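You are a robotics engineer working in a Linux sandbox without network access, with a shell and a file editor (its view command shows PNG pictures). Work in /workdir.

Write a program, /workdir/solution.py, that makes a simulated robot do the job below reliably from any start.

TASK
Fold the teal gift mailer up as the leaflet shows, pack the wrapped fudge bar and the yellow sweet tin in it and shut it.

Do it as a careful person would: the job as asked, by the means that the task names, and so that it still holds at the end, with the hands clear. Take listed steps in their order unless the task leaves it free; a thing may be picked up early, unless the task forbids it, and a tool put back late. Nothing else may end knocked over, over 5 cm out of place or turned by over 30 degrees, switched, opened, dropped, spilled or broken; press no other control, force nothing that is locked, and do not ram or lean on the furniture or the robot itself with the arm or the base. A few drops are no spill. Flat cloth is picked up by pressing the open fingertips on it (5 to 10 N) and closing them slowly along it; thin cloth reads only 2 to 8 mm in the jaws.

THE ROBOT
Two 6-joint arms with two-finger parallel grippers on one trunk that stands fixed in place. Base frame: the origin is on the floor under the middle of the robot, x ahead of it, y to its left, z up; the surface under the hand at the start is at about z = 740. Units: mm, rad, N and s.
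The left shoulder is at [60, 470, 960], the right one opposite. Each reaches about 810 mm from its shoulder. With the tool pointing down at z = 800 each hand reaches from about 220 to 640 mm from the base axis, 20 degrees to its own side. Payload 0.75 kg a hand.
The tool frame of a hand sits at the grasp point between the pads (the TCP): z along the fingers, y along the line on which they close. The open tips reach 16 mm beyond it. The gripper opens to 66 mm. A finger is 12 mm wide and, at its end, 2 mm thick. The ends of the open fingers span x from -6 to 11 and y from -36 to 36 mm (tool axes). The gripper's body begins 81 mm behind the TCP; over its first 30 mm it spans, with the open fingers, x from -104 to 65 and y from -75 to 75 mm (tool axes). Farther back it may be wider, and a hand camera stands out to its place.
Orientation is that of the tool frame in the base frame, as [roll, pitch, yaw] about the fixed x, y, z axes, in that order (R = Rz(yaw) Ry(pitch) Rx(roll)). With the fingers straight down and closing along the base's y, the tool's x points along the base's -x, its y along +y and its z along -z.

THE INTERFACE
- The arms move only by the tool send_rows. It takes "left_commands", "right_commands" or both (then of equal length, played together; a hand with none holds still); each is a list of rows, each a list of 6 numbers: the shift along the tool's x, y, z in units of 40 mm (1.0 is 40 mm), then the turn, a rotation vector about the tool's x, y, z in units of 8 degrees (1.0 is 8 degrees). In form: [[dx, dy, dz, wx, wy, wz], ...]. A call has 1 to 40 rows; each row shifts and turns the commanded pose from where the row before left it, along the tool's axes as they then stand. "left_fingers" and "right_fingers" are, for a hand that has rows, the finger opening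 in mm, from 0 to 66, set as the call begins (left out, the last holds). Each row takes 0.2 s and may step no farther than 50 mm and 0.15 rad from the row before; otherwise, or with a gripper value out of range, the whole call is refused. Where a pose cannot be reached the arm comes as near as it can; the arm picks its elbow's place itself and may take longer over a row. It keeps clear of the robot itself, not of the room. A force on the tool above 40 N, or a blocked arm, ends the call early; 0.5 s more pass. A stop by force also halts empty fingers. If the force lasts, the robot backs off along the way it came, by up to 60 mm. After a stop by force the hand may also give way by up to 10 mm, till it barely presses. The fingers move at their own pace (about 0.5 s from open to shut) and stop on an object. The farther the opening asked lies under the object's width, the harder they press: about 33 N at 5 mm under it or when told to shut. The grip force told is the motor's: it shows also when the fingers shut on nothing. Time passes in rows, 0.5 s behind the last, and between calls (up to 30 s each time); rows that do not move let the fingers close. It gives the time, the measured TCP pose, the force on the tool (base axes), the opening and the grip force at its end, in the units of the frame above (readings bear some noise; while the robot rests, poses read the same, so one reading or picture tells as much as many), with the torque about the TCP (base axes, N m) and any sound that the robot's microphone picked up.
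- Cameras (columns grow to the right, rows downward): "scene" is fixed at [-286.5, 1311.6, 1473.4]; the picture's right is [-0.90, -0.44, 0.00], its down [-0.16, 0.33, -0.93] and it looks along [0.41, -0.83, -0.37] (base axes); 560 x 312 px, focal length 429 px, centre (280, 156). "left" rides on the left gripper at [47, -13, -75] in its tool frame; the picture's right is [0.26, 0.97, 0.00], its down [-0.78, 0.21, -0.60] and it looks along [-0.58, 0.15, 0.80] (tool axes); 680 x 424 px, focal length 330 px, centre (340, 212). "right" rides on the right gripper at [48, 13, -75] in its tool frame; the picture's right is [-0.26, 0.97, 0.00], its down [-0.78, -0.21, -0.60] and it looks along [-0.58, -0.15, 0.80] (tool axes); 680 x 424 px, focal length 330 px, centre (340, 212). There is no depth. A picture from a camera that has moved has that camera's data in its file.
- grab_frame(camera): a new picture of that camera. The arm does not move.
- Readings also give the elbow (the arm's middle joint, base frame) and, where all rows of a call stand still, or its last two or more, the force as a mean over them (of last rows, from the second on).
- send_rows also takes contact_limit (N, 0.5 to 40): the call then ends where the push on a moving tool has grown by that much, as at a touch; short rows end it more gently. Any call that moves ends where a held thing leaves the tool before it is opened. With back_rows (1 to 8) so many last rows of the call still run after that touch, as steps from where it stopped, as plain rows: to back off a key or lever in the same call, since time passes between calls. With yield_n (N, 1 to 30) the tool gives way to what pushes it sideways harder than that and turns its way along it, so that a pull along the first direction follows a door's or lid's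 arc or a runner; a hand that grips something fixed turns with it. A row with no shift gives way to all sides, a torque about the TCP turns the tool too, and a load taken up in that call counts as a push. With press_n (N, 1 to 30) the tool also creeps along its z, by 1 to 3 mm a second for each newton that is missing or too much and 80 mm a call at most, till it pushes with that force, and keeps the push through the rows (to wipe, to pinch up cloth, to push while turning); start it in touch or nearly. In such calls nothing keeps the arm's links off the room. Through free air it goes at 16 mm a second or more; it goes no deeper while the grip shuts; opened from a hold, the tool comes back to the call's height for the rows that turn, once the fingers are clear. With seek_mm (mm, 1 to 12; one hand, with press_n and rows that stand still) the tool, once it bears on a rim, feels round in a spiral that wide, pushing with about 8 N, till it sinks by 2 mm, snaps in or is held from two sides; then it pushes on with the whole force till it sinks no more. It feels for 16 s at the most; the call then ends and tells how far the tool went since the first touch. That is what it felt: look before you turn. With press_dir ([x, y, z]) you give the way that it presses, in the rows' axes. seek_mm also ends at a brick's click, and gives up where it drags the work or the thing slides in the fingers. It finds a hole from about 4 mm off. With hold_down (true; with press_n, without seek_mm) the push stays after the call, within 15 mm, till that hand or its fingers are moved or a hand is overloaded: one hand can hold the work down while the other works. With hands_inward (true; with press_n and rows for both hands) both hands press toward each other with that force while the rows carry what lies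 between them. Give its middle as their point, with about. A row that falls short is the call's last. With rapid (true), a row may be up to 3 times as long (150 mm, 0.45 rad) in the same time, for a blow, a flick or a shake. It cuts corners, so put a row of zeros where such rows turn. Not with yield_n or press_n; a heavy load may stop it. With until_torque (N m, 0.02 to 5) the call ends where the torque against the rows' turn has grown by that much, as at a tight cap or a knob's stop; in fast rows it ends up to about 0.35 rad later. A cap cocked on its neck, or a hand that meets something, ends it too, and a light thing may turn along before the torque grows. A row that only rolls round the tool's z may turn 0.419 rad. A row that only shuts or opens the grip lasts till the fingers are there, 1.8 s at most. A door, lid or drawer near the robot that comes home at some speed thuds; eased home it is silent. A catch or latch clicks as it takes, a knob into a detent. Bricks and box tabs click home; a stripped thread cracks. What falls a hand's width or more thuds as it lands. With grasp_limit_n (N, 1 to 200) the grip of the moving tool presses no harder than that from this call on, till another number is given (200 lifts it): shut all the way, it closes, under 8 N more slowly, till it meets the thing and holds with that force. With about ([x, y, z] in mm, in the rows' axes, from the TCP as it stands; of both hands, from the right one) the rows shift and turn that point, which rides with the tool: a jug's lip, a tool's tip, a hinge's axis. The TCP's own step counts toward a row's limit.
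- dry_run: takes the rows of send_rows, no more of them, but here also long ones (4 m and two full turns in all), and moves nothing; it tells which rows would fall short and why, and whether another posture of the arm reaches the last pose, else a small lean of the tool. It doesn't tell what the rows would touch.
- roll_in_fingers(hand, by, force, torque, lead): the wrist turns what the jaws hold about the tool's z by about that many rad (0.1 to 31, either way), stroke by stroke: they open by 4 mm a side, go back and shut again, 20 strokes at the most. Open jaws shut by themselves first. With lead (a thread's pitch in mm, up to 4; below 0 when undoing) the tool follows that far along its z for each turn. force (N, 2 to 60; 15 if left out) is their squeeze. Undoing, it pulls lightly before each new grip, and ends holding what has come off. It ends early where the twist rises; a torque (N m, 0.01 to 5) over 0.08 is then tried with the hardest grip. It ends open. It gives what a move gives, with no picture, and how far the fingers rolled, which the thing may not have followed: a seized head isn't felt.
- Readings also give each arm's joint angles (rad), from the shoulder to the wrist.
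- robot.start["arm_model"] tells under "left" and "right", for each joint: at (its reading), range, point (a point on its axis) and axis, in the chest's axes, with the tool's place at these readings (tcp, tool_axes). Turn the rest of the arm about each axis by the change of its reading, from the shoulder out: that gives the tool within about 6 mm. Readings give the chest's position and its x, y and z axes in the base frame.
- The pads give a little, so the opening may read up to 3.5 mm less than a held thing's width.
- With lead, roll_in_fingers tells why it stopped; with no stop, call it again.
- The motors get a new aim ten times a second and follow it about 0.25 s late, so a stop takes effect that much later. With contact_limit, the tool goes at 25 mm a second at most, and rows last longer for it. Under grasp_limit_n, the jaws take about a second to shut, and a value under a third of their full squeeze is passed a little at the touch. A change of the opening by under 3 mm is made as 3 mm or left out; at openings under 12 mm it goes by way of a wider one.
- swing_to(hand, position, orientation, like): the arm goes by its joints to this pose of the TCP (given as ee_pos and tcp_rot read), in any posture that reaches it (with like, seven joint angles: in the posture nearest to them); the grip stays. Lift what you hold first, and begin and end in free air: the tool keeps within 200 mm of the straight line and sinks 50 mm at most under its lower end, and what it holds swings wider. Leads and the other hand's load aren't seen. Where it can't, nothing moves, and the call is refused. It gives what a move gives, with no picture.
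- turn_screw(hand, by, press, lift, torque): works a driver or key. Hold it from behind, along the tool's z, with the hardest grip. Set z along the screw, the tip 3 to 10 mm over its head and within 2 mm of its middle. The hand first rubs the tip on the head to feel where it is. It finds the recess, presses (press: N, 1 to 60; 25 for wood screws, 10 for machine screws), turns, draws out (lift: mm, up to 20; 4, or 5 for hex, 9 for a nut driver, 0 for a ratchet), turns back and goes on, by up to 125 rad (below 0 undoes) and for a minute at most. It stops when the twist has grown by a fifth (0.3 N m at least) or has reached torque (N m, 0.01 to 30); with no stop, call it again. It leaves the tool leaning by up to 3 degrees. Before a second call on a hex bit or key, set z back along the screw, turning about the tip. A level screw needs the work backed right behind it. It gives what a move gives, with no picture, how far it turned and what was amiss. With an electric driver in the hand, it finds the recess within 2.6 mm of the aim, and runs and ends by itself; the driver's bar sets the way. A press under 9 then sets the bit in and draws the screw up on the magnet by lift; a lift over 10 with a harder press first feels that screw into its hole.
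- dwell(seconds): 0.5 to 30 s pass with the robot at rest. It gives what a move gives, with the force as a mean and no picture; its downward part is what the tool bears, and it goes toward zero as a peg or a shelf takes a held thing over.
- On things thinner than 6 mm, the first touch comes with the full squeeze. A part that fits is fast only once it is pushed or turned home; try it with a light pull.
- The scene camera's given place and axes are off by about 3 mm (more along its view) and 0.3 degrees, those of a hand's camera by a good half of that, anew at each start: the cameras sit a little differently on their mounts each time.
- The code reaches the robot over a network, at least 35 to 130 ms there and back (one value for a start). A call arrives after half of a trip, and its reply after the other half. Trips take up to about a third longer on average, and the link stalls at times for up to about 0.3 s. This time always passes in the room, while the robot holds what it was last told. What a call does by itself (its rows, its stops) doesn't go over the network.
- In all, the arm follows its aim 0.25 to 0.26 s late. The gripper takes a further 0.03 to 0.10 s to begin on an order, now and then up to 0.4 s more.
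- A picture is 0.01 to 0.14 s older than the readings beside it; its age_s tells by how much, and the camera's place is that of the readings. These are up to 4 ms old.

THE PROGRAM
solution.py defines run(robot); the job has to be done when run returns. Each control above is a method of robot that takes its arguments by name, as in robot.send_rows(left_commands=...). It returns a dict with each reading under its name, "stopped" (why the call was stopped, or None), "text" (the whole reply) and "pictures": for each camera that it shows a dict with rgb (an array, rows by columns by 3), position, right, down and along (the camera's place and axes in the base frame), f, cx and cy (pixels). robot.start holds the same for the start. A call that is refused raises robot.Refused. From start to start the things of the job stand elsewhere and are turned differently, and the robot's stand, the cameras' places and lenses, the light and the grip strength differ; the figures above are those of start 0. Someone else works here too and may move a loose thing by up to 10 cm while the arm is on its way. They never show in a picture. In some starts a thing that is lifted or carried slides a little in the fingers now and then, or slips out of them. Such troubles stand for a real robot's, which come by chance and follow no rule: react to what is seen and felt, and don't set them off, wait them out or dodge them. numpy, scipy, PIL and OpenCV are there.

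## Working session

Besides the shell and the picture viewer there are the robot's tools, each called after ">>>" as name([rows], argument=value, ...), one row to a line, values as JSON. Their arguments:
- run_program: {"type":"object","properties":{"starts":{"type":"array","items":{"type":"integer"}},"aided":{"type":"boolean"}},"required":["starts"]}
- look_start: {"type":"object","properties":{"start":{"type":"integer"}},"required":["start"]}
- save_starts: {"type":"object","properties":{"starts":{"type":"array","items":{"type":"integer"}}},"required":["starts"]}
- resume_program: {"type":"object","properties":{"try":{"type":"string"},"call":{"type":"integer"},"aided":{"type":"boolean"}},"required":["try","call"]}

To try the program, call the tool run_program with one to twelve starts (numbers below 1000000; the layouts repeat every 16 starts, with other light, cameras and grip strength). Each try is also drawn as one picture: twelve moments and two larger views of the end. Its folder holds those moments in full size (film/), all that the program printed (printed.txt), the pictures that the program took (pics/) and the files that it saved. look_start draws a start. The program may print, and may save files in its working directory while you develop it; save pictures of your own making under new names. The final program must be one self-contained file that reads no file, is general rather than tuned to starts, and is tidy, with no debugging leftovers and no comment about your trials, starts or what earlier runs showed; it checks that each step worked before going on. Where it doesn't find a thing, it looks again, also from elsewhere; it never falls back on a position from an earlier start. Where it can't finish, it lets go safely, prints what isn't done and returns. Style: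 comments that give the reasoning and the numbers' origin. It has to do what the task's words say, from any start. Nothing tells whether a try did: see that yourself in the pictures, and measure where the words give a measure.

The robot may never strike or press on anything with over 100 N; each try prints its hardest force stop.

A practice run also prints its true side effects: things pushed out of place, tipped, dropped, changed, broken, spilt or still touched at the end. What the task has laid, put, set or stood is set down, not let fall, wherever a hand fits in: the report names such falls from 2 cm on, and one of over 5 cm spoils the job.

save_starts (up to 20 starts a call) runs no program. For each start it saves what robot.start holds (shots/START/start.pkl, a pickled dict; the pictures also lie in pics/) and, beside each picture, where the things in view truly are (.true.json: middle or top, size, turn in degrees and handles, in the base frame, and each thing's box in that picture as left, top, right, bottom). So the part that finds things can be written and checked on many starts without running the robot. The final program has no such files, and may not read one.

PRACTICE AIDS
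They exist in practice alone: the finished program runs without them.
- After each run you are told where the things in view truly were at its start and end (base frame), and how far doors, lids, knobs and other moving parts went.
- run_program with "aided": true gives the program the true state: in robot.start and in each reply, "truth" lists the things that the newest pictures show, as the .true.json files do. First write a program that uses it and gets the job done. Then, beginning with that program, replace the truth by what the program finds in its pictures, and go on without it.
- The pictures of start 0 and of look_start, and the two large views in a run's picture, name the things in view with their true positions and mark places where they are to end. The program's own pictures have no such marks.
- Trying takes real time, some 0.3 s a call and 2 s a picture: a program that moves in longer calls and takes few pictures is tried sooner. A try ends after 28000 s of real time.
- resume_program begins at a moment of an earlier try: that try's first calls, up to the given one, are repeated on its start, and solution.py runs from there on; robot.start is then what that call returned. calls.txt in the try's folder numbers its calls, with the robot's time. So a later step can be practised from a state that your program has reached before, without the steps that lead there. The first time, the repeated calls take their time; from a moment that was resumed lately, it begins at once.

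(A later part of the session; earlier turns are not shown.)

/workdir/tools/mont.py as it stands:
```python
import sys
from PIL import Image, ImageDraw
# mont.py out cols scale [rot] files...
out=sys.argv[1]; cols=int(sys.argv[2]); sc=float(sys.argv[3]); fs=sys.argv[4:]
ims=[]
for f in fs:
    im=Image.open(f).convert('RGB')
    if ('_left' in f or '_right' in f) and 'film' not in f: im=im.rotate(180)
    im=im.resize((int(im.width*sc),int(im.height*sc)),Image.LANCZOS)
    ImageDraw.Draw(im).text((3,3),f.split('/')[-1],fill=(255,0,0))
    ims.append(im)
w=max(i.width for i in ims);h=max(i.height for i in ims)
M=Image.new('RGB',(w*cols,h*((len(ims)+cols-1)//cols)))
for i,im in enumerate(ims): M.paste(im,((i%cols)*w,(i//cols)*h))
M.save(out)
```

View /workdir/runs/089_start115/film.png

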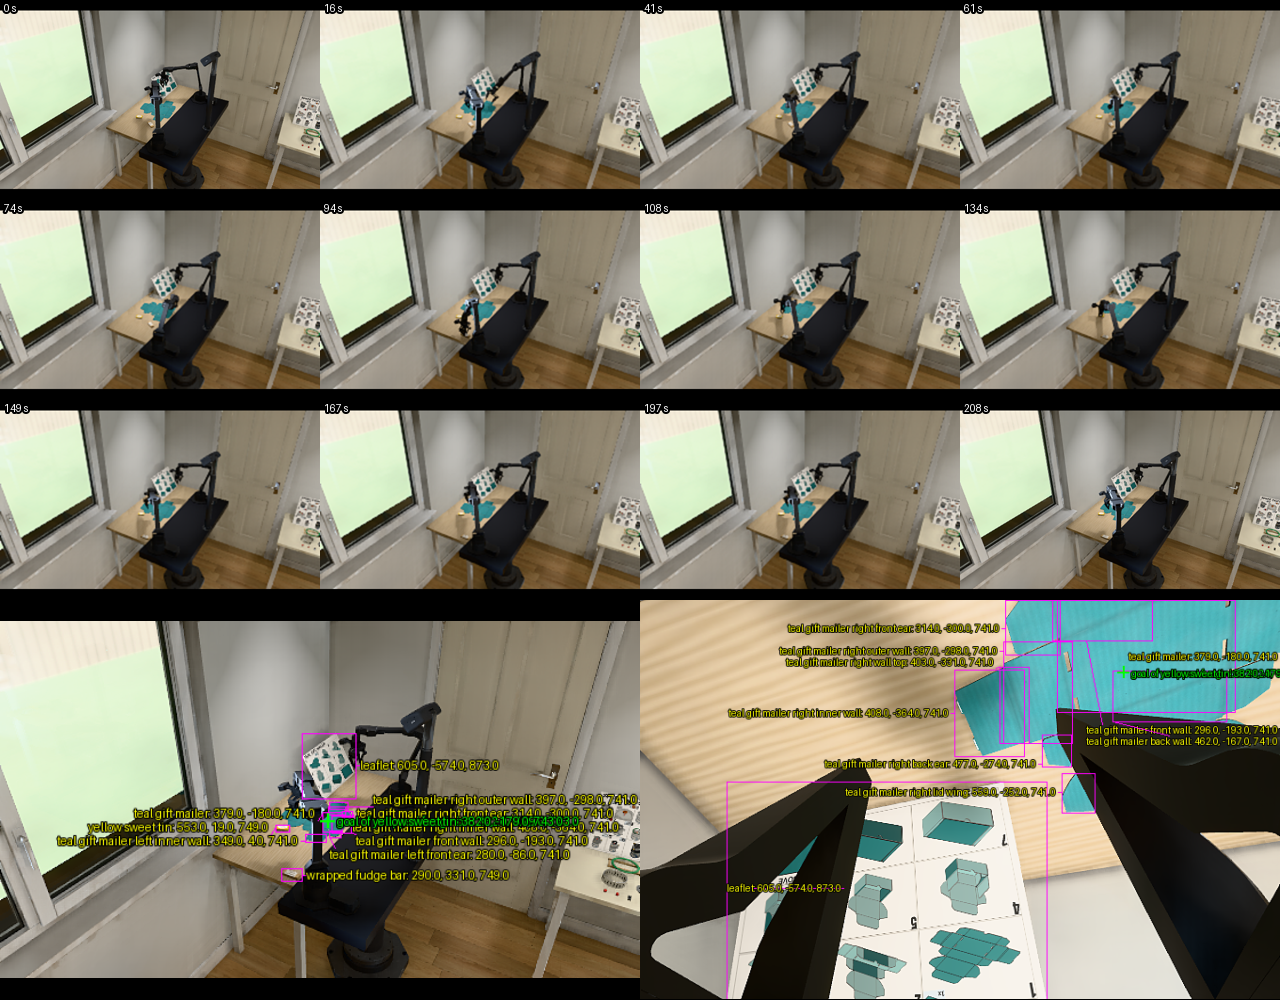

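```bash
cd /workdir; cat src/h_things.py
```

```text
# ---------------------------------------------------------------- the fudge bar and the tin

THICK = 18.0                         # of both
Thing = namedtuple("Thing", "length width grip")
# Sizes are measured in the pictures. The bar's grip stays under the 7 N that dents soft food.
THINGS = {"tin": Thing(70, 46, 15), "fudge bar": Thing(96, 36, 4)}


def white_patches(view, mask, floor):
    """Patches of a mask that have a label's size, 57 x 36 mm: contour, pose, and the share of its frame it fills."""
    white = cv2.morphologyEx(ndi.binary_fill_holes(mask).astype("u1"), cv2.MORPH_OPEN, np.ones((5, 5), "u1"))
    for contour in cv2.findContours(white, cv2.RETR_EXTERNAL, cv2.CHAIN_APPROX_NONE)[0]:
        rim = on_plane(rays(cv2.convexHull(contour)[:, 0], view.pic), view.camera, floor + THICK)[:, :2].astype("f4")
        m = cv2.moments(rim)
        if not 1200 < m["m00"] < 2700:
            continue
        x, y = m["m10"] / m["m00"], m["m01"] / m["m00"]
        spread, axes = np.linalg.eigh([[m["mu20"], m["mu11"]], [m["mu11"], m["mu02"]]])
        if 225 < x < 720 and -300 < y < 365 and 1.4 < np.sqrt(spread[1] / spread[0]) < 1.8:      # on the work top
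            yaw = (np.degrees(np.arctan2(axes[1, 1], axes[0, 1])) + 90) % 180 - 90
            yield contour[:, 0], Pose((x, y, floor), rz(yaw)), m["m00"] / np.prod(cv2.minAreaRect(rim)[1])


def find_labels(view, floor):
    """Poses of the things whose white top label is in full view, if they lie at this height."""
    soft = view.soft + 6
    warmth = (soft[..., 0] - soft[..., 2]) / soft.sum(-1)          # the labels are 0.11 under the wood
    table = project(np.mgrid[220:721:5, -300:361:5, TABLE:TABLE + 1].reshape(3, -1).T, view.camera, view.pic)[0]
    table = table[at_pixels(view.clear.astype("u1"), table) > 0]
    if len(table) < 100:
        return {}
    wood = np.median(at_pixels(warmth, table))
    plain = (tealness(view.soft) < 0.12) & (soft.max(-1) > 45) & (view.hidden == 0)
    found, near_hidden = [], cv2.dilate(view.hidden, np.ones((5, 5), "u1"))
    for level in wood + np.linspace(-0.08, -0.005, 7):             # the hand's shadow warms a label by up to 0.08
        for contour, pose, fill in white_patches(view, plain & (warmth < level), floor):
            inside, ends = (project(pose @ [(x, y, THICK) for x in (-a, a) for y in (-11, 11)], view.camera, view.pic)[0]
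                            for a in (18, 32))
            label, around = (np.median(at_pixels(warmth, uv)) for uv in (inside, ends))
            # the tin's label is an oval (0.79 of its frame) on yellow, the bar's fills its frame and lies on tan
            name, low, high = ("tin", 0.18, 1) if fill < 0.87 else ("fudge bar", 0.07, 0.24)
            if low < around - label < high and not at_pixels(near_hidden, np.vstack([ends, contour]), 1).any():
                found.append((abs(level - label - 0.05), name, pose))
    return {name: pose for _, name, pose in sorted(found, key=lambda f: -f[0])}     # the best-suited level counts


def on_floor(box, thing):
    return (np.abs((box.pose.inv() @ thing.p)[:2]) < (WALL, SIDE)).all()


def spot_things(rig, hand):
    """Take a picture and note where the things in it lie, on the table or in the mailer."""
    view = take_view(rig, hand)
    found = find_labels(view, TABLE)
    found.update({name: pose for name, pose in find_labels(view, TABLE + CARD).items() if on_floor(rig.box, pose)})
    rig.things.update(found)
    return found


def find_thing(rig, name):
    """Look where a thing was last seen, then all over the left of the table and into the mailer."""
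    hand = rig.left
    spots = [rig.things[name].p] if name in rig.things else []
    spots += [vec(x, y, TABLE) for x, y in ((330, 160), (500, 120), (320, 280), (480, 250), (350, 30), (560, 0), (600, 180))]
    travel(rig, {rig.right: parked(rig.right)})
    for yaw in (-30, -90):                     # from a second side, as the lid or a finger may hide it
        for spot in spots + [rig.box.pose.p]:
            pose = overlook(hand, spot, 340, yaw)
            if has_room(rig, hand, pose, 15) and attempt(rig, lambda: travel(rig, {hand: pose}, {hand: 66}, rest=3)):
                if name in spot_things(rig, hand):
                    return rig.things[name]
    raise Failed("the %s was not found" % name)


def check_held(hand, name):
    if abs(hand.opening - THINGS[name].width + 1) > 4:        # the pads give by up to 3.5 mm
        raise Failed("the %s is not in the fingers" % name)


def jaws_for(rig, name, tip):
    """The opening to take a thing at a pose. A finger that came down on the other one would tip that over."""
    width, gap = THINGS[name].width, np.inf
    sides = tip @ [(x, y * width / 2, 0) for x in (-9, 9) for y in (-1, 1)]
    for other in rig.things.keys() - {name}:
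        outside = np.abs(rig.things[other].inv() @ sides)[:, :2] - vec(*THINGS[other][:2]) / 2
        gap = np.linalg.norm(np.maximum(outside, 0), axis=1).min()
    return np.clip(width + gap - 5, width + 6, 66)         # a finger, some 5 thick there, halves the gap


def pick(rig, name, grips):
    """Take a thing by its long sides with the first fingertip pose (in its frame) that the arm reaches; returns it."""
    hand, thing = rig.left, find_thing(rig, name)
    grip = next((g for g in grips if hand.reaches(thing @ g) and hand.reaches((thing @ g).moved(UP * 50))), None)
    if grip is None:
        raise Failed("the %s is out of reach" % name)
    # A last look from close by, with the whole label between the fingers: someone may have moved it meanwhile.
    travel(rig, {hand: thing @ grip @ Pose((25, 0, -80), np.eye(3))}, {hand: 66}, rest=3)
    again = spot_things(rig, hand).get(name)
    if again is None or np.linalg.norm(again.p - thing.p) > 20 or abs(again.R[:, 0] @ thing.R[:, 1]) > sind(15):
        raise Failed("the %s is no longer where it was" % name)
    # So near, the hand's shadow can cut a corner off the label, so its turn is taken from the first look.
    goal = Pose(again.p, thing.R) @ grip
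    rig.place({hand: [backed(goal, 35), goal]}, 60, {hand: jaws_for(rig, name, goal)})
    rig.grip({hand: 0}, 14, grasp_limit_n=THINGS[name].grip)      # under so light a limit the jaws shut slowly
    check_held(hand, name)
    return grip


def put_aside(rig, name, place):
    """Carry a thing to a place, just high enough to pass over the other one."""
    hand, lift = rig.left, UP * (THICK + 6)
    # Leaning, the hand reaches farther: a lot along the thing, a little across it. The tips stay 5 over the table.
    grip = pick(rig, name, [Pose((0, 0, 5 + abs(along) / 12 + 33 * sind(abs(cross))), rx(cross) @ ry(-along) @ DOWN)
                            for cross in (0, 7, -7, 13, -13) for along in (0, 12, -12, 24, -24, 36, -36, 48, -48)])
    rig.move({hand: [hand.goal().moved(lift), (place @ grip).moved(lift)]}, 120)
    check_held(hand, name)
    rig.move({hand: place @ grip}, 30, rest=1)
    rig.grip({hand: 66}, 3, grasp_limit_n=200)
    rig.move({hand: hand.goal().moved(UP * 50)}, 100)
    rig.things[name] = place
    if np.linalg.norm(find_thing(rig, name).p - place.p) > 15:
        raise Failed("the %s is not at its place" % name)


def clear_table(rig):
    """The blank needs the middle of the table, so both things go to its near left corner, a finger's room apart."""
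    names, places = list(THINGS), [flat(298, y, 0) for y in (328, 258)]
    for _ in range(10):
        for name in names:
            if name not in rig.things:
                find_thing(rig, name)
        name = min(names, key=lambda n: places[0].gap(rig.things[n])[0])       # so that the place is sure to be free
        if attempt(rig, lambda: put_aside(rig, name, places[0])):
            names.remove(name)
            places.pop(0)
        if not names:
            return
    raise Failed("the table could not be cleared")
```

```bash
cd /workdir; P=runs/089_start115/pics; python tools/mont.py /tmp/a.png 2 0.9 $P/068_left.png $P/083_left.png $P/085_left.png $P/097_left.png $P/106_left.png $P/150_left.png; cat $P/097_left.json; cat src/b_motion.py
```

```text
{"position": [337.5, 103.7, 1017.1], "right": [0.3074, 0.9501, 0.0537], "down": [0.75, -0.2766, 0.6008], "along": [0.5856, -0.1444, -0.7976], "f": 330.3, "cx": 340.0, "cy": 212.0, "age_s": 0.023}

# ---------------------------------------------------------------- moving the arms

STIFFNESS = vec(90, 265, 240, 40, 95, 20)     # N m/rad of each joint: reported torque over its lag


class Hand:
    """One arm: its calibration, its commanded pose and its soft joints.

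    All poses outside this class are true poses of the fingertips' middle (TIP).
    """

    def __init__(self, start, name):
        self.name, self.side = name, 1 if name == "left" else -1
        self.chain = Chain(start, name)
        self.zero = np.zeros(6)              # true joint angle minus its reading
        self.shift = np.zeros(3)             # error of the arm's foot
        # the joints' range less a margin, and off the stretched elbow and the straight wrist
        low, high = self.chain.range.T
        self.easy = np.maximum(low + 0.1, vec(-9, -9, 0.6, -9, 0.35, -9)), high - 0.1
        self.q = self.chain.at.copy()
        self.read(start)
        self.command = self.reading
        pic = start["pictures"][name]
        self.lens = dict(f=pic["f"], cx=pic["cx"], cy=pic["cy"], size=pic["rgb"].shape[:2])
        self.mount0 = self.reading.inv() @ camera_pose(pic)
        self.mount = self.mount0             # camera in the tool frame
        # A joint rests short of its command by sag + friction, both growing with its
        # load (rad, and rad per N m): typical lags in free air, refined in learn().
        self.sag, self.sag_load = np.zeros(6), vec(0, -2.3, -3.0, -8.0, -4.0, 0) / 1000
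        self.friction = vec(5.0, 3.0, 2.0, 3.0, 2.0, 5.0) / 1000
        self.friction_load = vec(0, 1.2, 1.4, 0, 0, 0) / 1000
        self.way = np.zeros(6)               # the side of its friction each joint stands on
        self.aim = self.q.copy()             # the joint readings last aimed at
        self.sent = []                       # command and aim after each row of the last call
        self.holds = None                    # its unloaded pose while it grips the mailer

    def read(self, reply):
        n = self.name
        axes = Rotation.from_euler("xyz", reply[n + "_tcp_rot"]).as_matrix()
        self.reading = Pose(reply[n + "_ee_pos"], axes)
        self.q = self.chain.ik(self.reading, np.array(reply[n + "_joint angles"])[JOINTS])[0]
        self.opening, self.grip_force = reply[n + "_opening"], reply[n + "_grip_force"]
        self.force = np.array(reply[n + "_ft_force"])

    def tool(self, q=None):
        return self.chain.fk((self.q if q is None else q) + self.zero).moved(self.shift)

    def tip(self, q=None):
        tool = self.tool(q)
        return Pose(tool @ TIP, tool.R)

    def goal(self):
        return self.tip(self.aim)

    def camera(self, q=None):
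        return self.tool(q) @ self.mount

    def joints_for(self, tip, near):
        q, err = self.chain.ik(Pose(tip @ -TIP - self.shift, tip.R), near + self.zero)
        return q - self.zero, err + 100 * max(0.4 - q[2], 0)      # a nearly straight elbow may flip over

    def solve(self, tip):
        """Joint readings for a pose, in the usual posture: elbow up, wrist bent downward."""
        wrist = tip @ (0, 0, -216) - self.chain.point[1]       # the arm model's wrist lies 200 behind the TCP
        waist = -self.side * np.arctan2(wrist[1], wrist[0])
        seed = vec(waist, 0.4, 1.2, 0, 1.5, 0)
        start = self.chain.fk(seed)
        roll = (start.R.T @ tip.R)[:2, 0]
        seed[5] = np.arctan2(roll[1], roll[0]) * np.sign(start.R[:, 2] @ self.chain.links(seed)[2][5])
        q, err = self.joints_for(tip, seed)
        if abs(q[5]) > 2.8:                  # at the end of the roll: the other way round
            q, err = min((q, err), self.joints_for(tip, q * (1, 1, 1, 1, 1, -1)), key=lambda found: found[1])
        return q, err

    def reaches(self, tip):
        q, err = self.solve(tip)
        return err < 0.5 and (self.easy[0] < q).all() and (q < self.easy[1]).all()

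    def loaded(self, tip, force, point=None):
        """Where to send the fingertips so that, held up at tip, they push with this force (at a point)."""
        q = self.joints_for(tip, self.aim)[0]
        _, points, axes = self.chain.links(q + self.zero)
        levers = ((tip.p if point is None else point) - self.shift - points) / 1000
        return self.tip(q + np.cross(axes, levers) @ force / STIFFNESS)

    def lag(self, q):
        """How far each joint's command has to lead it: for its sag, and either way for its friction."""
        load = self.chain.gravity(q)
        return self.sag + self.sag_load * load, self.friction + self.friction_load * np.abs(load)

    def joint_path(self, path):
        qs = [self.aim]
        for pose in path:
            q, err = self.joints_for(pose, qs[-1])
            if err > 3:
                raise Failed("the %s hand cannot reach %s" % (self.name, np.round(pose.p)))
            qs.append(q)
        return qs[1:]

    def rows(self, qs):
        """Rows that take the arm through a list of joint readings, leading each joint by its lag."""
        rows, self.sent = [], []
        for q in qs:
            # the lead changes sides over 2 mrad of travel, so that a resting joint is not shaken
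            self.way = np.clip(self.way + (q - self.aim) / 0.001, -1, 1)
            sag, friction = self.lag(q)
            step = self.command.inv() @ self.chain.fk(q + sag + self.way * friction)
            turn = rotvec(step.R)
            # a row may step 50 mm and 0.15 rad, in units of 40 mm and 8 degrees
            scale = min(1, 48 / max(np.linalg.norm(step.p), 1e-6), 0.145 / max(np.linalg.norm(turn), 1e-6))
            rows.append([float(v) for v in np.r_[step.p / 40, turn / np.radians(8)] * scale])
            self.command, self.aim = self.command @ Pose(step.p * scale, rot(turn * scale)), q
            self.sent.append((self.command, q))
        return rows

    def learn(self):
        """After a move through free air, the part of a joint's lag that friction cannot explain is sag."""
        if np.abs(self.aim - self.q).max() < 0.15 and np.linalg.norm(self.force) < 18:     # friction reads up to 15 N
            friction = self.lag(self.q)[1]
            lead = self.way * friction + np.clip(self.aim - self.q, -0.02, 0.02)
            self.way = np.clip(lead / friction, -1, 1)
            self.sag += 0.7 * (lead - self.way * friction)

    def error(self):
        return self.tip().p - self.goal().p


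def camera_pose(pic):
    axes = np.array([pic["right"], pic["down"], pic["along"]]).T
    return Pose(pic["position"], Rotation.from_matrix(axes).as_matrix())


def efforts(hand, keys):
    """Running length of a list of key poses, in mm; a radian of the tool or of a joint counts as 250."""
    q, out = hand.aim, [0.0]
    for a, b in zip(keys, keys[1:]):
        new = hand.joints_for(b, q)[0]
        shift, turn = a.gap(b)
        out.append(out[-1] + max(shift, 250 * turn, 250 * np.abs(new - q).max(), 1e-3))
        q = new
    return np.array(out)


def sample(keys, effort, count):
    """count poses along a list of key poses, evenly spaced in effort, without the first."""
    out = []
    for e in np.linspace(0, effort[-1], count + 1)[1:]:
        i = min(np.searchsorted(effort, e), len(keys) - 1)
        out.append(keys[i - 1].toward(keys[i], (e - effort[i - 1]) / (effort[i] - effort[i - 1])))
    return out


class Rig:
    """Both arms and the cameras."""

    def __init__(self, robot):
        self.robot = robot
        self.left, self.right = Hand(robot.start, "left"), Hand(robot.start, "right")
        self.hands = (self.left, self.right)
        self.clicks = 0                      # heard so far
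        self.box = None                      # the mailer, as last seen or folded
        self.things = {}                     # where the fudge bar and the tin were last seen

    def other(self, hand):
        return self.left if hand is self.right else self.right

    def take(self, reply):
        self.clicks += reply["text"].count("click")
        for hand in self.hands:
            hand.read(reply)
        return reply

    def move(self, paths, speed=150, fingers=None, free=False, rest=0, **options):
        """Take hands along their key poses ({hand: [pose, ...]}), together, at speed mm/s.

        With free, the hands touch nothing, so what they lag by is learned as sag. rest adds so many still rows.
        """
        keys = {h: [h.goal()] + ([p] if isinstance(p, Pose) else list(p)) for h, p in paths.items()}
        effort = {h: efforts(h, ks) for h, ks in keys.items()}
        count = int(np.ceil(max(e[-1] for e in effort.values()) / (0.2 * speed)))      # a row takes 0.2 s
        poses = {h: sample(ks, effort[h], count) + [ks[-1]] * rest for h, ks in keys.items()}
        todo, slips = count + rest, 0
        while todo > 0:
            joints = {h: h.joint_path(p[-todo:][:40]) for h, p in poses.items()}      # 40 rows fit in a call
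            args = {h.name + "_commands": h.rows(qs) for h, qs in joints.items()}
            args.update({h.name + "_fingers": float(w) for h, w in (fingers or {}).items()})
            reply = self.take(self.robot.send_rows(**args, **options))
            stop, short = reply["stopped"], re.search(r"(\w+) hand out of reach.*?row (\d+)", reply["text"])
            if short and not stop:
                # That row was the call's last, and the hand's command is where it got to.
                for hand in poses:
                    hand.command, hand.aim = hand.sent[int(short[2]) - 1]
                    if hand.name == short[1]:
                        hand.command, hand.aim = hand.chain.fk(hand.q + hand.lag(hand.q)[0]), hand.q.copy()
                raise Failed("the %s hand fell short" % short[1])
            if not stop:
                todo -= 40
                continue
            # After any stop the robot takes the measured poses of both hands as their commands.
            for hand in self.hands:
                poses.setdefault(hand, [hand.goal()] * todo)
                hand.command, hand.aim, hand.way = hand.reading, hand.q.copy(), np.zeros(6)
            # Card that slides out of half-shut jaws is no reason to halt; callers check what they carry.
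            slips += 1
            if "left the tool" not in stop or slips > 3:
                raise Failed("the move was stopped by a force")
            todo = max(todo - int(re.search(r"\d+", stop).group()) + 1, 1)
        for hand in paths if free else ():
            hand.learn()

    def place(self, paths, speed=150, fingers=None, within=1.2):
        """Move through free air and end within so many mm of the goal."""
        sag = {h: h.sag.copy() for h in paths}
        self.move(paths, speed, fingers, free=True, rest=1)
        for _ in range(3):
            off = {h: np.linalg.norm(h.error()) for h in paths if np.linalg.norm(h.error()) > within}
            if not off:
                break
            goals = {h: h.goal() for h in off}
            for hand in off:
                hand.aim = hand.q.copy()
            self.move(goals, 40, free=True)
            # a hand that gets no nearer is not sagging: it is held up by something
            if any(np.linalg.norm(h.error()) > max(7, 0.7 * off[h]) for h in off):
                for hand in paths:
                    hand.sag = sag[hand]
                raise Failed("a hand was held up on its way")

    def grip(self, fingers, rows, **options):
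        self.move({h: h.goal() for h in fingers}, fingers=fingers, rest=rows - 1, **options)

    def dwell(self, seconds):
        self.take(self.robot.dwell(seconds=seconds))

    def look(self, hand):
        """A picture from a hand's camera, with the joint readings it was taken at."""
        pic = dict(self.robot.grab_frame(camera=hand.name)["pictures"][hand.name])
        reading = camera_pose(pic) @ hand.mount0.inv()
        pic.update(hand.lens, hand=hand, q=hand.chain.ik(reading, hand.q)[0], opening=hand.opening)
        return pic
```

View /tmp/a.png

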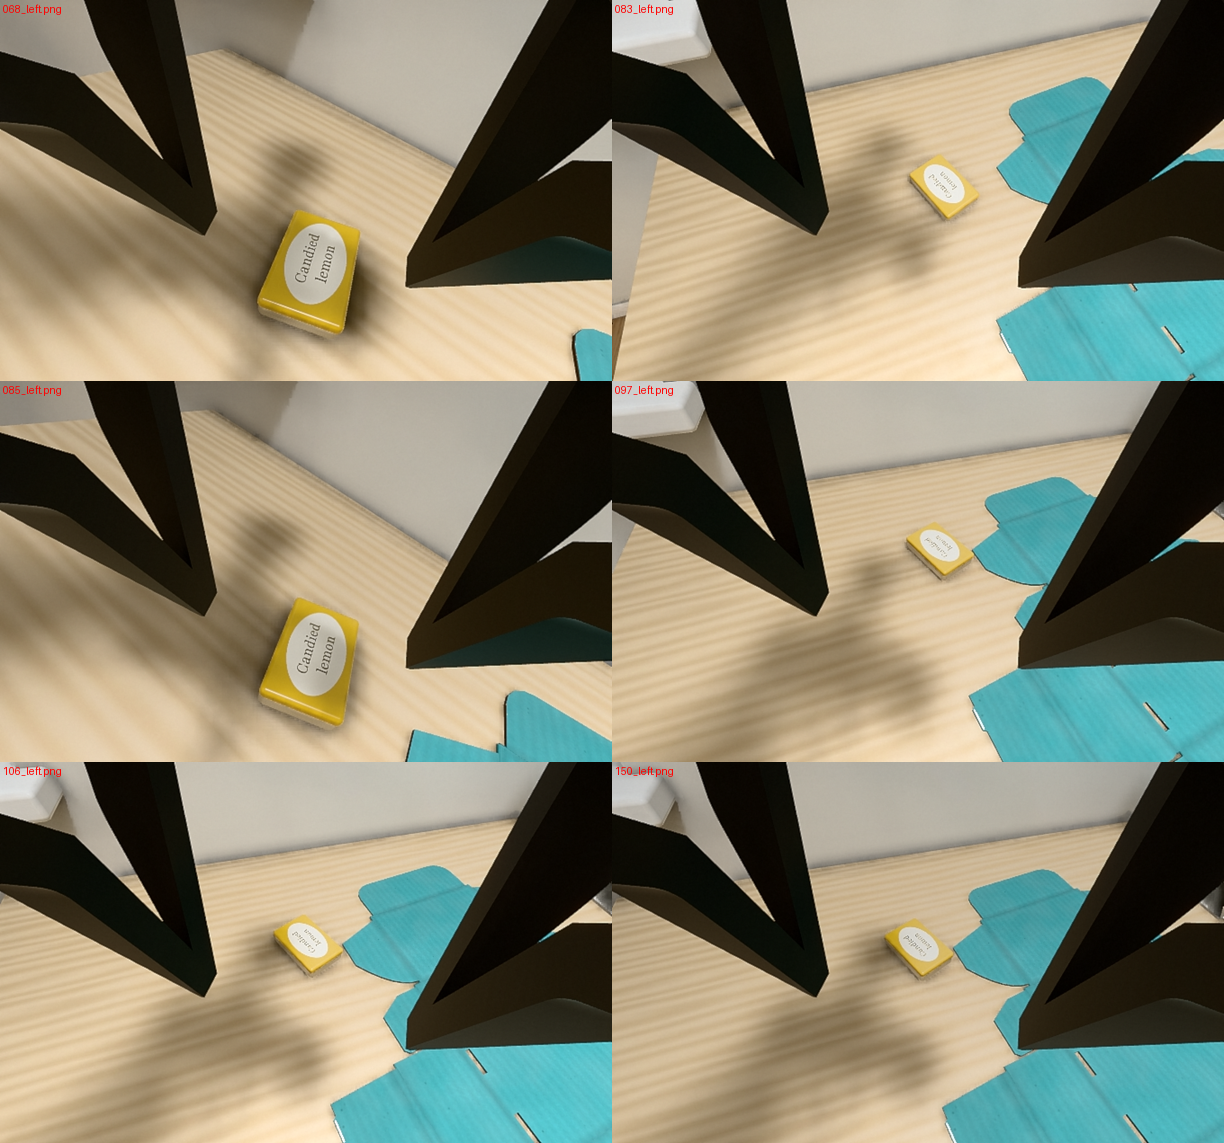

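```bash
cd /workdir; cat src/dev.py; cat exp/all.py; cat src/m_job.py; cat build.py; cat m.sh
```

```text
# ======== development harness
import pickle, copy, os
MOCK = False
CHEAT = False
LOG = []
def note(*a): LOG.append(' '.join(str(x) for x in a))
np.set_printoptions(suppress=True, linewidth=200, precision=1)
SHORT = {'front wall':'FW','back wall':'BW','lid':'LID','tuck flap':'TF','outer wall':'O','wall top':'T','inner wall':'I','front ear':'FE','back ear':'BE','lid wing':'W'}
ORDER = 'FW BW LID TF lO lT lI lFE lBE lW rO rT rI rFE rBE rW'.split()
class Spy:
    """counts calls, keeps the state after each for resuming, logs the truth"""
    def __init__(s, robot, n=0):
        s.robot, s.start, s.Refused, s.n, s.states, s.rig, s.truth, s.log, s.pics = robot, robot.start, robot.Refused, n, {}, None, robot.start.get('truth'), [], []
    def __getattr__(s, name):
        f = getattr(s.robot, name)
        def call(**k):
            r = f(**k); s.n += 1
            if r.get('truth'): s.truth = r['truth']
            if r.get('stopped'): note('   STOP', s.n, r['stopped'][:150])
            for line in r['text'].splitlines():
                if any(w in line for w in ('sound', 'heard', 'short', 'click', 'thud', 'micro')): note('   ', s.n, line[:200])
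            s.log.append((s.n, name, dict({a: b for a, b in r.items() if a not in ('pictures', 'text')}, cmd={h.name: (h.command.p, h.command.R, h.aim.copy(), h.way.copy(), h.sag.copy()) for h in s.rig.hands})))
            return r
        return call
def angles(truth):
    out = {}
    for t in truth or []:
        if 'now' in t:
            n = t['name'].replace('teal gift mailer ', ''); p = ''
            if n.startswith(('left', 'right')): p, n = n[0], n.split(' ', 1)[1]
            out[p + SHORT[n]] = t['now']
    return out
def true_box(truth):
    m = [t for t in truth or [] if t['name'] == 'teal gift mailer']
    return m[0] if m else None
def say(rig, tag='', box=None, hands=()):
    s = rig.robot; a = angles(s.truth); m = true_box(s.truth)
    line = '%d %s' % (s.n, tag)
    for h in hands: line += ' %s%s e%s' % (h.name[0], (box.inv() @ h.tip().p).round().astype(int), (box.R.T @ h.error()).round().astype(int))
    seen = s.__dict__.setdefault('seen', {}); new = [k for k in ORDER if k in a and abs(a[k] - seen.get(k, 0)) > 1]; seen.update({k: a[k] for k in new})
    line += ' | ' + ' '.join('%s %.0f' % (k, a[k]) for k in new)
    if m: line += ' | %d,%d,%d' % (m['centre'][0], m['centre'][1], m['yaw'] + 90) + (' tilt %s' % m['tilt'] if m['tilt'] else '')
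    note(line)
KEYS = {'FW':'front','BW':'back','LID':'lid','TF':'tuck'}
for _p,_s in (('l',1),('r',-1)):
    for _k,_n in (('O','outer'),('T','top'),('I','inner'),('FE','front ear'),('BE','back ear'),('W','wing')): KEYS[_p+_k]=(_n,_s)
ALONG = {'front ear':-84,'back ear':84,'wing':166}
def short(n):
    n = n.replace('teal gift mailer ', ''); p = ''
    if n.startswith(('left', 'right')): p, n = n[0], n.split(' ', 1)[1]
    return p + SHORT[n]
def true_mailer(truth, last):
    """the true mailer in the true base frame"""
    m = last.folded({KEYS[k]: v for k, v in angles(truth).items()}); m.pose = flat(0,0,0); A=[];B=[]
    known = {KEYS[k] for k in angles(truth)} | {'floor'}
    for t in truth:
        if t['name']=='teal gift mailer': A.append((0,0)); B.append(t['centre'][:2]); yaw=t['yaw']+90
        elif 'pivot' in t:
            n=KEYS[short(t['name'])]; p=PANELS[n][0]; ok=True
            while p: ok&=p in known; p=PANELS[p][0]
            if ok: A.append(m.on(n,0,ALONG.get(n[0],0),-CARD/2)[:2]); B.append(t['pivot'][:2])
    if len(A)<3: return None
    A,B=np.array(A,float),np.array(B,float); a,b=A-A.mean(0),B-B.mean(0)
    yaw=np.degrees(np.arctan2((a[:,0]*b[:,1]-a[:,1]*b[:,0]).sum(),(a*b).sum()))
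    m.pose=flat(*(B.mean(0)-rz(yaw)[:2,:2]@A.mean(0)),yaw); return m
def gauge(rig, pose):
    m = not MOCK and rig.robot.truth and true_mailer(rig.robot.truth, Mailer(pose))
    rig.right.gauge = pose @ m.pose.inv() if m else Pose((0,0,0), np.eye(3))
    note('gauge', rig.right.gauge.p.round(1), round(rig.right.gauge.yaw(), 1))
def true_thing(rig, word):
    for log in rig.robot.log[::-1]+[(0,0,rig.robot.start)]:
        for t in log[2].get('truth') or []:
            if word.split()[0] in t['name']: return rig.right.gauge @ flat(*t['centre'][:2], t['yaw'])
DONE = dict(first=0, done=[])
def skipped(rig, what): return what in DONE['done']
def mark(rig, name, **extra):
    s = rig.robot; DONE['first'] = extra.get('first', DONE['first']); DONE['done'] = DONE['done'] + [name]; extra = dict(DONE)
    s.states[name] = copy.deepcopy(dict(n=s.n, hands=[{k: (dict(v.__dict__) if isinstance(v, (Pose, Chain)) else v) for k, v in h.__dict__.items()} for h in rig.hands], extra=dict(extra, box=rig.box, things=rig.things)))
    note('mark', name, s.n)
def plain(x):
    if isinstance(x, Pose): return {'__pose__': (x.p, x.R)}
    if isinstance(x, Hand): return x.name
    if isinstance(x, Mailer): return {'__mailer__': (plain(x.pose), x.angles)}
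    if isinstance(x, dict): return {k: plain(v) for k, v in x.items()}
    if isinstance(x, (list, tuple)): return type(x)(plain(v) for v in x)
    return x
def unplain(x):
    if isinstance(x, dict) and '__mailer__' in x: return Mailer(unplain(x['__mailer__'][0]), x['__mailer__'][1])
    if isinstance(x, dict): return Pose(*x['__pose__']) if '__pose__' in x else {k: unplain(v) for k, v in x.items()}
    if isinstance(x, (list, tuple)): return type(x)(unplain(v) for v in x)
    return x
def restore(robot, st):
    rig = Rig.__new__(Rig); rig.robot = Spy(robot, st['n']); hs = []
    for d in st['hands']:
        h = Hand.__new__(Hand)
        for k, v in d.items():
            if k == 'chain': c = Chain.__new__(Chain); c.__dict__.update(v); v = c
            elif isinstance(v, dict) and set(v) == {'p', 'R'}: v = Pose(v['p'], v['R'])
            setattr(h, k, v)
        hs.append(h)
    rig.left, rig.right = rig.hands = tuple(hs); rig.clicks = 0; extra = dict(st['extra']); rig.box = extra.pop('box', None); rig.things = extra.pop('things', {}); DONE['done'] = extra.pop('done', [])
    return rig, extra
final_run = run
def run(robot):
    import traceback, base64
    if STATE: rig, extra = restore(robot, unplain(pickle.loads(base64.b64decode(STATE))))
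    else: rig, extra = Rig(Spy(robot)), {}
    rig.robot.rig = NOW['rig'] = rig
    try: experiment(rig, **extra)
    except Failed as e: note('FAILED', e, [(f.name, f.lineno) for f in traceback.extract_tb(e.__traceback__)][-5:]); print(LOG[-1])
    except Exception: note(traceback.format_exc()[-1500:]); print(LOG[-1][-300:])
    print('tries', sum(l.startswith('==') for l in LOG), 'trouble', sum('TROUBLE' in l for l in LOG))
    open('log.txt', 'w').write('\n'.join(LOG) + '\n')
    pickle.dump(plain(SIGHTS), open('sights.pkl', 'wb'))
    pickle.dump(plain(rig.robot.states), open('states.pkl', 'wb'))
    pickle.dump((rig.robot.log, rig.robot.pics), open('log.pkl', 'wb'))
def dwell(rig, s):
    if not MOCK: rig.take(rig.robot.dwell(seconds=s))
def things(rig, box):
    if MOCK: return
    for t in rig.robot.truth or []:
        if 'fudge' in t['name'] or 'tin' in t['name']:
            p = box.pose.inv() @ rig.right.gauge @ Pose(t['centre'], rz(t['yaw'])); note('     ', t['name'][-3:], p.p.round(), round(p.yaw()), t.get('tilt'))
SIGHTS = []
def keep(v):
    if not hasattr(v, 'kept'): v.kept = dict(png=cv2.imencode('.png', v.pic['rgb'])[1], lens={k: v.pic[k] for k in ('f','cx','cy')}, camera=(v.camera.p, v.camera.R), hidden=cv2.imencode('.png', v.hidden)[1])
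    return v.kept
def seen(rig, views, guesses, spread, x, wrong, sure):
    if MOCK: return
    m = rig.robot.truth and true_mailer(rig.robot.truth, mailer_of(x)); t = None
    names = ['x','y','yaw'] + [{v: k for k, v in KEYS.items()}[n] for n in HINGES]
    if m:
        m.pose = rig.right.gauge @ m.pose; t = state_of(m)
    SIGHTS.append(dict(n=rig.robot.n, views=[keep(v) for v in views], guesses=guesses, spread=spread, x=x, truth=t, known=list(angles(rig.robot.truth))))
    note(rig.robot.n, 'seen', len(views), '%.3f' % wrong, ' '.join('%s %.0f' % (names[k], x[k]) + ('(%+.0f)' % (x[k]-t[k]) if m and (k < 3 or names[k] in SIGHTS[-1]['known']) else '') + ('?' if sure[k] > 5 else '') for k in range(19) if k < 3 or spread[k] > 5 or (m and abs(x[k]-t[k]) > 4)))
def noted(rig, view, found):
    if MOCK: return
    SIGHTS.append(dict(n=rig.robot.n, views=[keep(view)], found=found, true={w: true_thing(rig, w) for w in THINGS} if rig.robot.truth else None))
    for k, p in found.items():
        t = rig.robot.truth and true_thing(rig, k)
        note(rig.robot.n, 'spot', k, p.p[:2].round(), round(p.yaw()), *([(p.p - t.p)[:2].round(1), round((p.yaw() - t.yaw() + 90) % 180 - 90)] if t else []))
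    if not found: note(rig.robot.n, 'spot none')

# ---- hooks round the program's own functions
import sys
NOW = {}
def hook(owner, name):
    def wrap(f):
        old = owner[name] if isinstance(owner, dict) else getattr(owner, name)
        new = lambda *a, **k: f(old, *a, **k)
        owner.__setitem__(name, new) if isinstance(owner, dict) else setattr(owner, name, new)
        return f
    return wrap
G = globals()
@hook(Rig, 'move')
def _move(old, rig, paths, *a, **k):
    f = sys._getframe(2); names = []
    while f: names.append((f.f_code.co_name, f.f_lineno - f.f_code.co_firstlineno)); f = f.f_back
    names = [n for n in names if n[0] not in ('<lambda>', '_move', 'grip')]
    try: return old(rig, paths, *a, **k)
    finally:
        if names[0][0] != 'travel' or angles(rig.robot.truth) and any(abs(v - rig.robot.__dict__.get('seen', {}).get(n, 0)) > 3 for n, v in angles(rig.robot.truth).items()):
            who = names[0] if names[0][0] not in ('place', 'press', 'let_go', 'pinch', 'travel') else (names[1][0] + '.' + names[0][0], names[1][1])
            say(rig, '%s:%d' % who + ''.join(' o%.1f' % h.opening for h in paths if 0.5 < h.opening < 65), rig.box.pose if rig.box else flat(0, 0, 0), list(paths))
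@hook(Failed, '__init__')
def _failed(old, self, what): note('TROUBLE', what); old(self, what)
@hook(G, 'until')
def _until(old, rig, what, actions, *a, **k):
    if skipped(rig, what): return
    old(rig, what, [lambda: note('==', what)] + actions, *a, **k); mark(rig, what)
@hook(G, 'fit_mailer')
def _fit(old, views, guesses, spread):
    wrong, x, doubt = old(views, guesses, spread); seen(NOW['rig'], views, guesses, spread, x, wrong, np.sqrt(np.diag(doubt))); return wrong, x, doubt
@hook(G, 'take_view')
def _view(old, rig, hand): NOW['view'] = old(rig, hand); return NOW['view']
@hook(G, 'spot_things')
def _spot(old, rig, hand): found = old(rig, hand); noted(rig, NOW['view'], found); return found
@hook(G, 'calibrate')
def _cal(old, hands, views): out = old(hands, views); note('calibration', len(views), round(out[1], 1)); return out
@hook(G, 'pack')
def _pack(old, rig, *a):
    try: old(rig, *a)
    finally: things(rig, rig.box)
@hook(G, 'to_site')
def _site(old, rig, site, shift, turn):
    if shift != 10 or not skipped(rig, 'bending the tuck flap'): old(rig, site, shift, turn)
def job(rig, first=0, last=99):
    for i, (name, stage) in enumerate(STAGES):
        if first <= i <= last:
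            if i: mark(rig, str(i), first=i)
            G[stage.__name__](rig)
            if not i: gauge(rig, rig.box.pose)
    travel(rig, {hand: parked(hand) for hand in rig.hands if not hand.holds})
def experiment(rig, first=0):
    job(rig, first)
    dwell(rig, 10); say(rig, 'end'); print('done', {k: round(v) for k, v in angles(rig.robot.truth).items()})


# ---------------------------------------------------------------- the job
# The places given for the mailer are those where, by the arm model, the working hands reach all their poses.

PACKING = flat(366, 100, -3)


def until(rig, what, actions, hand, expected, good, tries=5):
    """Do a step's actions and look at the outcome with a hand's camera, till the panels' angles are good."""
    for _ in range(tries):
        ended = attempt(rig, *actions)
        if good(inspect(rig, hand, expected, likely=ended)):
            return
    raise Failed(what + " did not work")


def both(name, angle):
    return {(name, side): angle for side in (1, -1)}


def stands_at(box, goal, shift, turn):
    return box.pose.gap(goal)[0] < shift and np.degrees(box.pose.gap(goal)[1]) < turn


def to_site(rig, site, shift, turn):
    """Slide the blank to a site, unless it is within so many mm and degrees of it."""
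    left, right = rig.hands
    for _ in range(10):
        yaw, flat_yet = rig.box.pose.yaw(), rig.box.angles["back"] < 15
        if stands_at(rig.box, site, shift, turn if flat_yet else 180):      # turning it takes a hand on the flat lid
            return
        if rig.box.pose.gap(site)[0] > 45 or not flat_yet:
            attempt(rig, lambda: slide(rig, flat(*site.p[:2], yaw), {right: (30 if flat_yet else -10, 0)}, 15))
        elif yaw < 0:                         # in two goes, so that each hand stays on its own side
            attempt(rig, lambda: slide(rig, flat(412, -55, 30), {left: (0, 150), right: (0, -150)}))
        else:
            attempt(rig, lambda: slide(rig, site, {left: (90, 110), right: (-90, -110)}))
        inspect(rig, right)
    raise Failed("the blank could not be brought to its place")


def hold_at(rig, hand, goal):
    """Hold the mailer by its front wall and carry it to a goal, unless it is held there already."""
    other = rig.other(hand)
    for _ in range(5):
        for holder in rig.hands:
            if holder.holds and not (holder is hand and grips_front(hand, rig.box)):
                drop_front(rig, holder)
        if hand.holds and stands_at(rig.box, goal, 25, 8):
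            return
        if not hand.holds:
            inspect(rig, hand)
            attempt(rig, lambda: take_front(rig, hand))
        if hand.holds:
            travel(rig, {other: parked(other)})
            if not attempt(rig, lambda: carry_box(rig, hand, goal)):
                hand.holds = hand.tip()
            inspect(rig, other)
    raise Failed("the mailer could not be held by its front wall")


def raise_walls(rig):
    """Leaflet step 2, with the lid toward the left hand. A flat panel is first bent, so that a finger gets under it."""
    left, right = rig.hands
    site = flat(412, -46, 76)

    def at_site():
        to_site(rig, site, 32, 10)

    inspect(rig, right)
    to_site(rig, site, 10, 5)
    until(rig, "bending the tuck flap", [at_site, lambda: curl(rig, left, "tuck", 54.3, 32)],
          left, {"tuck": 15}, lambda a: a["tuck"] > 9, tries=7)
    until(rig, "raising the back wall", [at_site, lambda: raise_back(rig)],
          right, {"back": 52, "lid": 1}, lambda a: a["back"] > 35)
    # only at its thumb notch is the front wall narrow enough for the jaws
    until(rig, "bending the front wall",
          [lambda: to_site(rig, flat(404, -60, 76), 27, 10), lambda: curl(rig, right, "front", 52, 27)],
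          right, {"front": 12}, lambda a: a["front"] > 7, tries=7)
    until(rig, "creasing the back wall", [at_site, lambda: crease_back(rig)],
          right, {"back": 86, "lid": 1, **both("back ear", -14)}, lambda a: a["back"] > 83.5)
    until(rig, "raising the front wall", [lambda: to_site(rig, site, 60, 10), lambda: raise_front(rig)],
          right, {"front": 84, **both("front ear", -13)}, lambda a: a["front"] > 75)


def fold_ears(rig):
    """Leaflet step 3. An ear that is in by 72 degrees is pushed the rest of the way by its side wall."""
    for hand, place in (rig.left, flat(405, -20, 0)), (rig.right, flat(411, 92, 0)):
        for wall in ("front", "back"):
            ear = (wall + " ear", hand.side)
            until(rig, "folding the %s %s" % (hand.name, ear[0]),
                  [lambda: hold_at(rig, rig.other(hand), place), lambda: fold_ear(rig, hand, wall)],
                  hand, {ear: 80}, lambda a: a[ear] > 72)
    until(rig, "standing the back wall up", [lambda: stand_back(rig, rig.right)],
          rig.right, {"back": 85, "lid": 1}, lambda a: a["back"] > 77)


def fold_side(rig, hand, raising, rolling):
    """Leaflet steps 4 and 5 for one side, with the mailer at a place for each."""
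    holder = rig.other(hand)
    outer, top, inner, *ears = ((name, hand.side) for name in ("outer", "top", "inner", "front ear", "back ear"))
    locked = {outer: 90, top: 87, inner: 93, "front": 89, "back": 89}

    def lift():
        angles = rig.box.angles
        # If only the top has bent, an ear keeps the side down: the front one, which is brushed in folding the other.
        if angles[outer] < 15 and angles[top] + angles[inner] > 10:
            fold_ear(rig, hand, "front")
        raise_side(rig, hand)

    def lock():
        if rig.box.angles["inner", holder.side] < 45:      # till one side is locked, the back wall creeps outward
            stand_back(rig, hand)
        roll_side(rig, hand)
        lock_side(rig, hand)
        press_top(rig, hand)

    until(rig, "raising the %s wall" % hand.name, [lambda: hold_at(rig, holder, raising), lift],
          hand, {outer: 45, top: 14, inner: 2}, lambda a: a[outer] + (a[top] + a[inner]) / 2 > 43)
    # a wall whose tabs are not in their slots springs open again
    until(rig, "locking the %s wall" % hand.name, [lambda: hold_at(rig, holder, rolling), lock],
          hand, locked, lambda a: a[outer] > 83 and a[top] + a[inner] > 160)
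    rig.box = rig.box.folded({**locked, **dict.fromkeys(ears, 89)})       # the ears are out of sight now


def fold_sides(rig):
    fold_side(rig, rig.right, flat(411, 92, 0), flat(390, 0, 0))
    fold_side(rig, rig.left, flat(400, -20, 0), flat(400, -20, 0))


def pack_things(rig):
    """The lid is bent back out of the hand's way; the tin goes to the back, the bar in front of it."""
    left, right = rig.hands
    until(rig, "opening the lid", [lambda: hold_at(rig, right, PACKING), lambda: open_lid(rig, left)],
          left, {"lid": -27}, lambda a: a["lid"] < -20)
    if right.holds:
        drop_front(rig, right)
    inspect(rig, left)
    # The tin lies to the right and the bar is held left of its middle, so its rear finger passes beside the tin.
    # The bar is pushed up against the tin: both creep forward while the wings are folded, and the tuck flap needs
    # 6 mm behind the front wall. It is let go 4 mm over the floor, so that nothing presses on it.
    for name, how in ("tin", (0, -26, 1, [(25.5, 20)])), ("fudge bar", (14, 11, 4, [(-22, -9), (-13, 0)])):
        for _ in range(6):
            attempt(rig, lambda: pack(rig, name, *how))
            inspect(rig, left)
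            if on_floor(rig.box, find_thing(rig, name)):
                break
        else:
            raise Failed("the %s could not be packed" % name)


def shut_lid(rig):
    """Leaflet steps 6 and 7. One hand holds the lid while the other folds a flap of it."""
    left, right = rig.hands

    def in_reach():
        if not stands_at(rig.box, PACKING, 28, 8):
            drop_lid(rig, right)
            hold_at(rig, right, PACKING)
            drop_front(rig, right)

    def hold_lid(hand):
        if not (hand.holds and grips_card(hand)):
            drop_lid(rig, hand)
            inspect(rig, hand)
            take_lid(rig, hand)
            drop_lid(rig, rig.other(hand))
            inspect(rig, rig.other(hand), {"lid": 2})

    def fold_wings():
        try:
            for hand in rig.hands:
                if rig.box.angles["wing", hand.side] <= 80:
                    hold_lid(rig.other(hand))
                    fold_wing(rig, hand)
                    inspect(rig, hand, {("wing", hand.side): 91})
        finally:
            drop_lid(rig, left)
            drop_lid(rig, right)

    def make_ready():
        """After a miss the lid hangs half shut, and a wing may be bent out."""
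        if rig.box.angles["lid"] > 20:
            reopen(rig, left)
            inspect(rig, left, {"lid": 0, **both("wing", 91)})
        in_reach()
        fold_wings()

    until(rig, "folding the tuck flap",
          [in_reach, lambda: hold_lid(right), lambda: pinch_tuck(rig, left, 50), lambda: fold_tuck(rig, left)],
          left, {"tuck": 75}, lambda a: a["tuck"] > 60)
    # from 80 degrees on, the wings' slanted edges guide them in between the side walls
    until(rig, "folding the wings", [in_reach, fold_wings],
          left, {"lid": -5, **both("wing", 91)}, lambda a: min(a["wing", 1], a["wing", -1]) > 80)
    until(rig, "shutting the lid", [make_ready, lambda: shut(rig, left)],
          left, {"lid": 88, "tuck": 90}, lambda a: a["lid"] > 70)
    # A shut lid shows no outline of its own: the finger feels that it is home, and the picture that it stays down.
    for _ in range(3):
        pressed = attempt(rig, lambda: press_lid(rig, left))
        if inspect(rig, left, {"lid": 91, "tuck": 88})["lid"] > 78 and pressed:
            return
    raise Failed("the lid does not stay shut")


STAGES = [("finding the blank", survey), ("making room", clear_table), ("front and back wall", raise_walls),
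          ("ears", fold_ears), ("side walls", fold_sides), ("packing", pack_things), ("shutting the lid", shut_lid)]


def run(robot):
    rig, todo = Rig(robot), list(STAGES)
    try:
        while todo:
            todo[0][1](rig)
            todo.pop(0)
        print("The mailer is folded, packed and shut.")
    except (Failed, robot.Refused) as trouble:
        print("Stopped, as %s. Not done: %s." % (trouble, "; ".join(name for name, _ in todo)))
        withdraw(rig, rig.hands)
    attempt(rig, lambda: park(rig))
#!/usr/bin/env python3
"""build.py exp.py [run mark]: solution.py = library + harness + experiment"""
import sys,glob,pickle,base64
src=''.join(open(f).read() for f in sorted(glob.glob('/workdir/src/[a-z]_*.py')))
if sys.argv[1]=='final':
    open('/workdir/solution.py','w').write(src); compile(src,'s','exec'); sys.exit()
state=''
if len(sys.argv)>2:
    d=glob.glob('/workdir/runs/'+sys.argv[2]+'*')[0]
    st=pickle.load(open(d+'/states.pkl','rb'))[sys.argv[3]]; state=base64.b64encode(pickle.dumps(st)).decode(); print('resume',d.split('/')[-1],st['n'])
open('/workdir/solution.py','w').write(src+open('/workdir/src/dev.py').read()+'STATE=%r\n'%state+open(sys.argv[1]).read())
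compile(open('/workdir/solution.py').read(),'s','exec')
#!/bin/bash
cd /workdir; ./build.py "$@" && python3 tools/mock.py ${ST:-13} 2>&1 | grep -a -o '!!.*\|.*Err.*\|.*Fail.*\|mock.*\|  File.*' | cut -c1-250 | awk '{k=$0; sub(/call [0-9]+/,"",k); if(k!=p) print; p=k}' | tail -30
```

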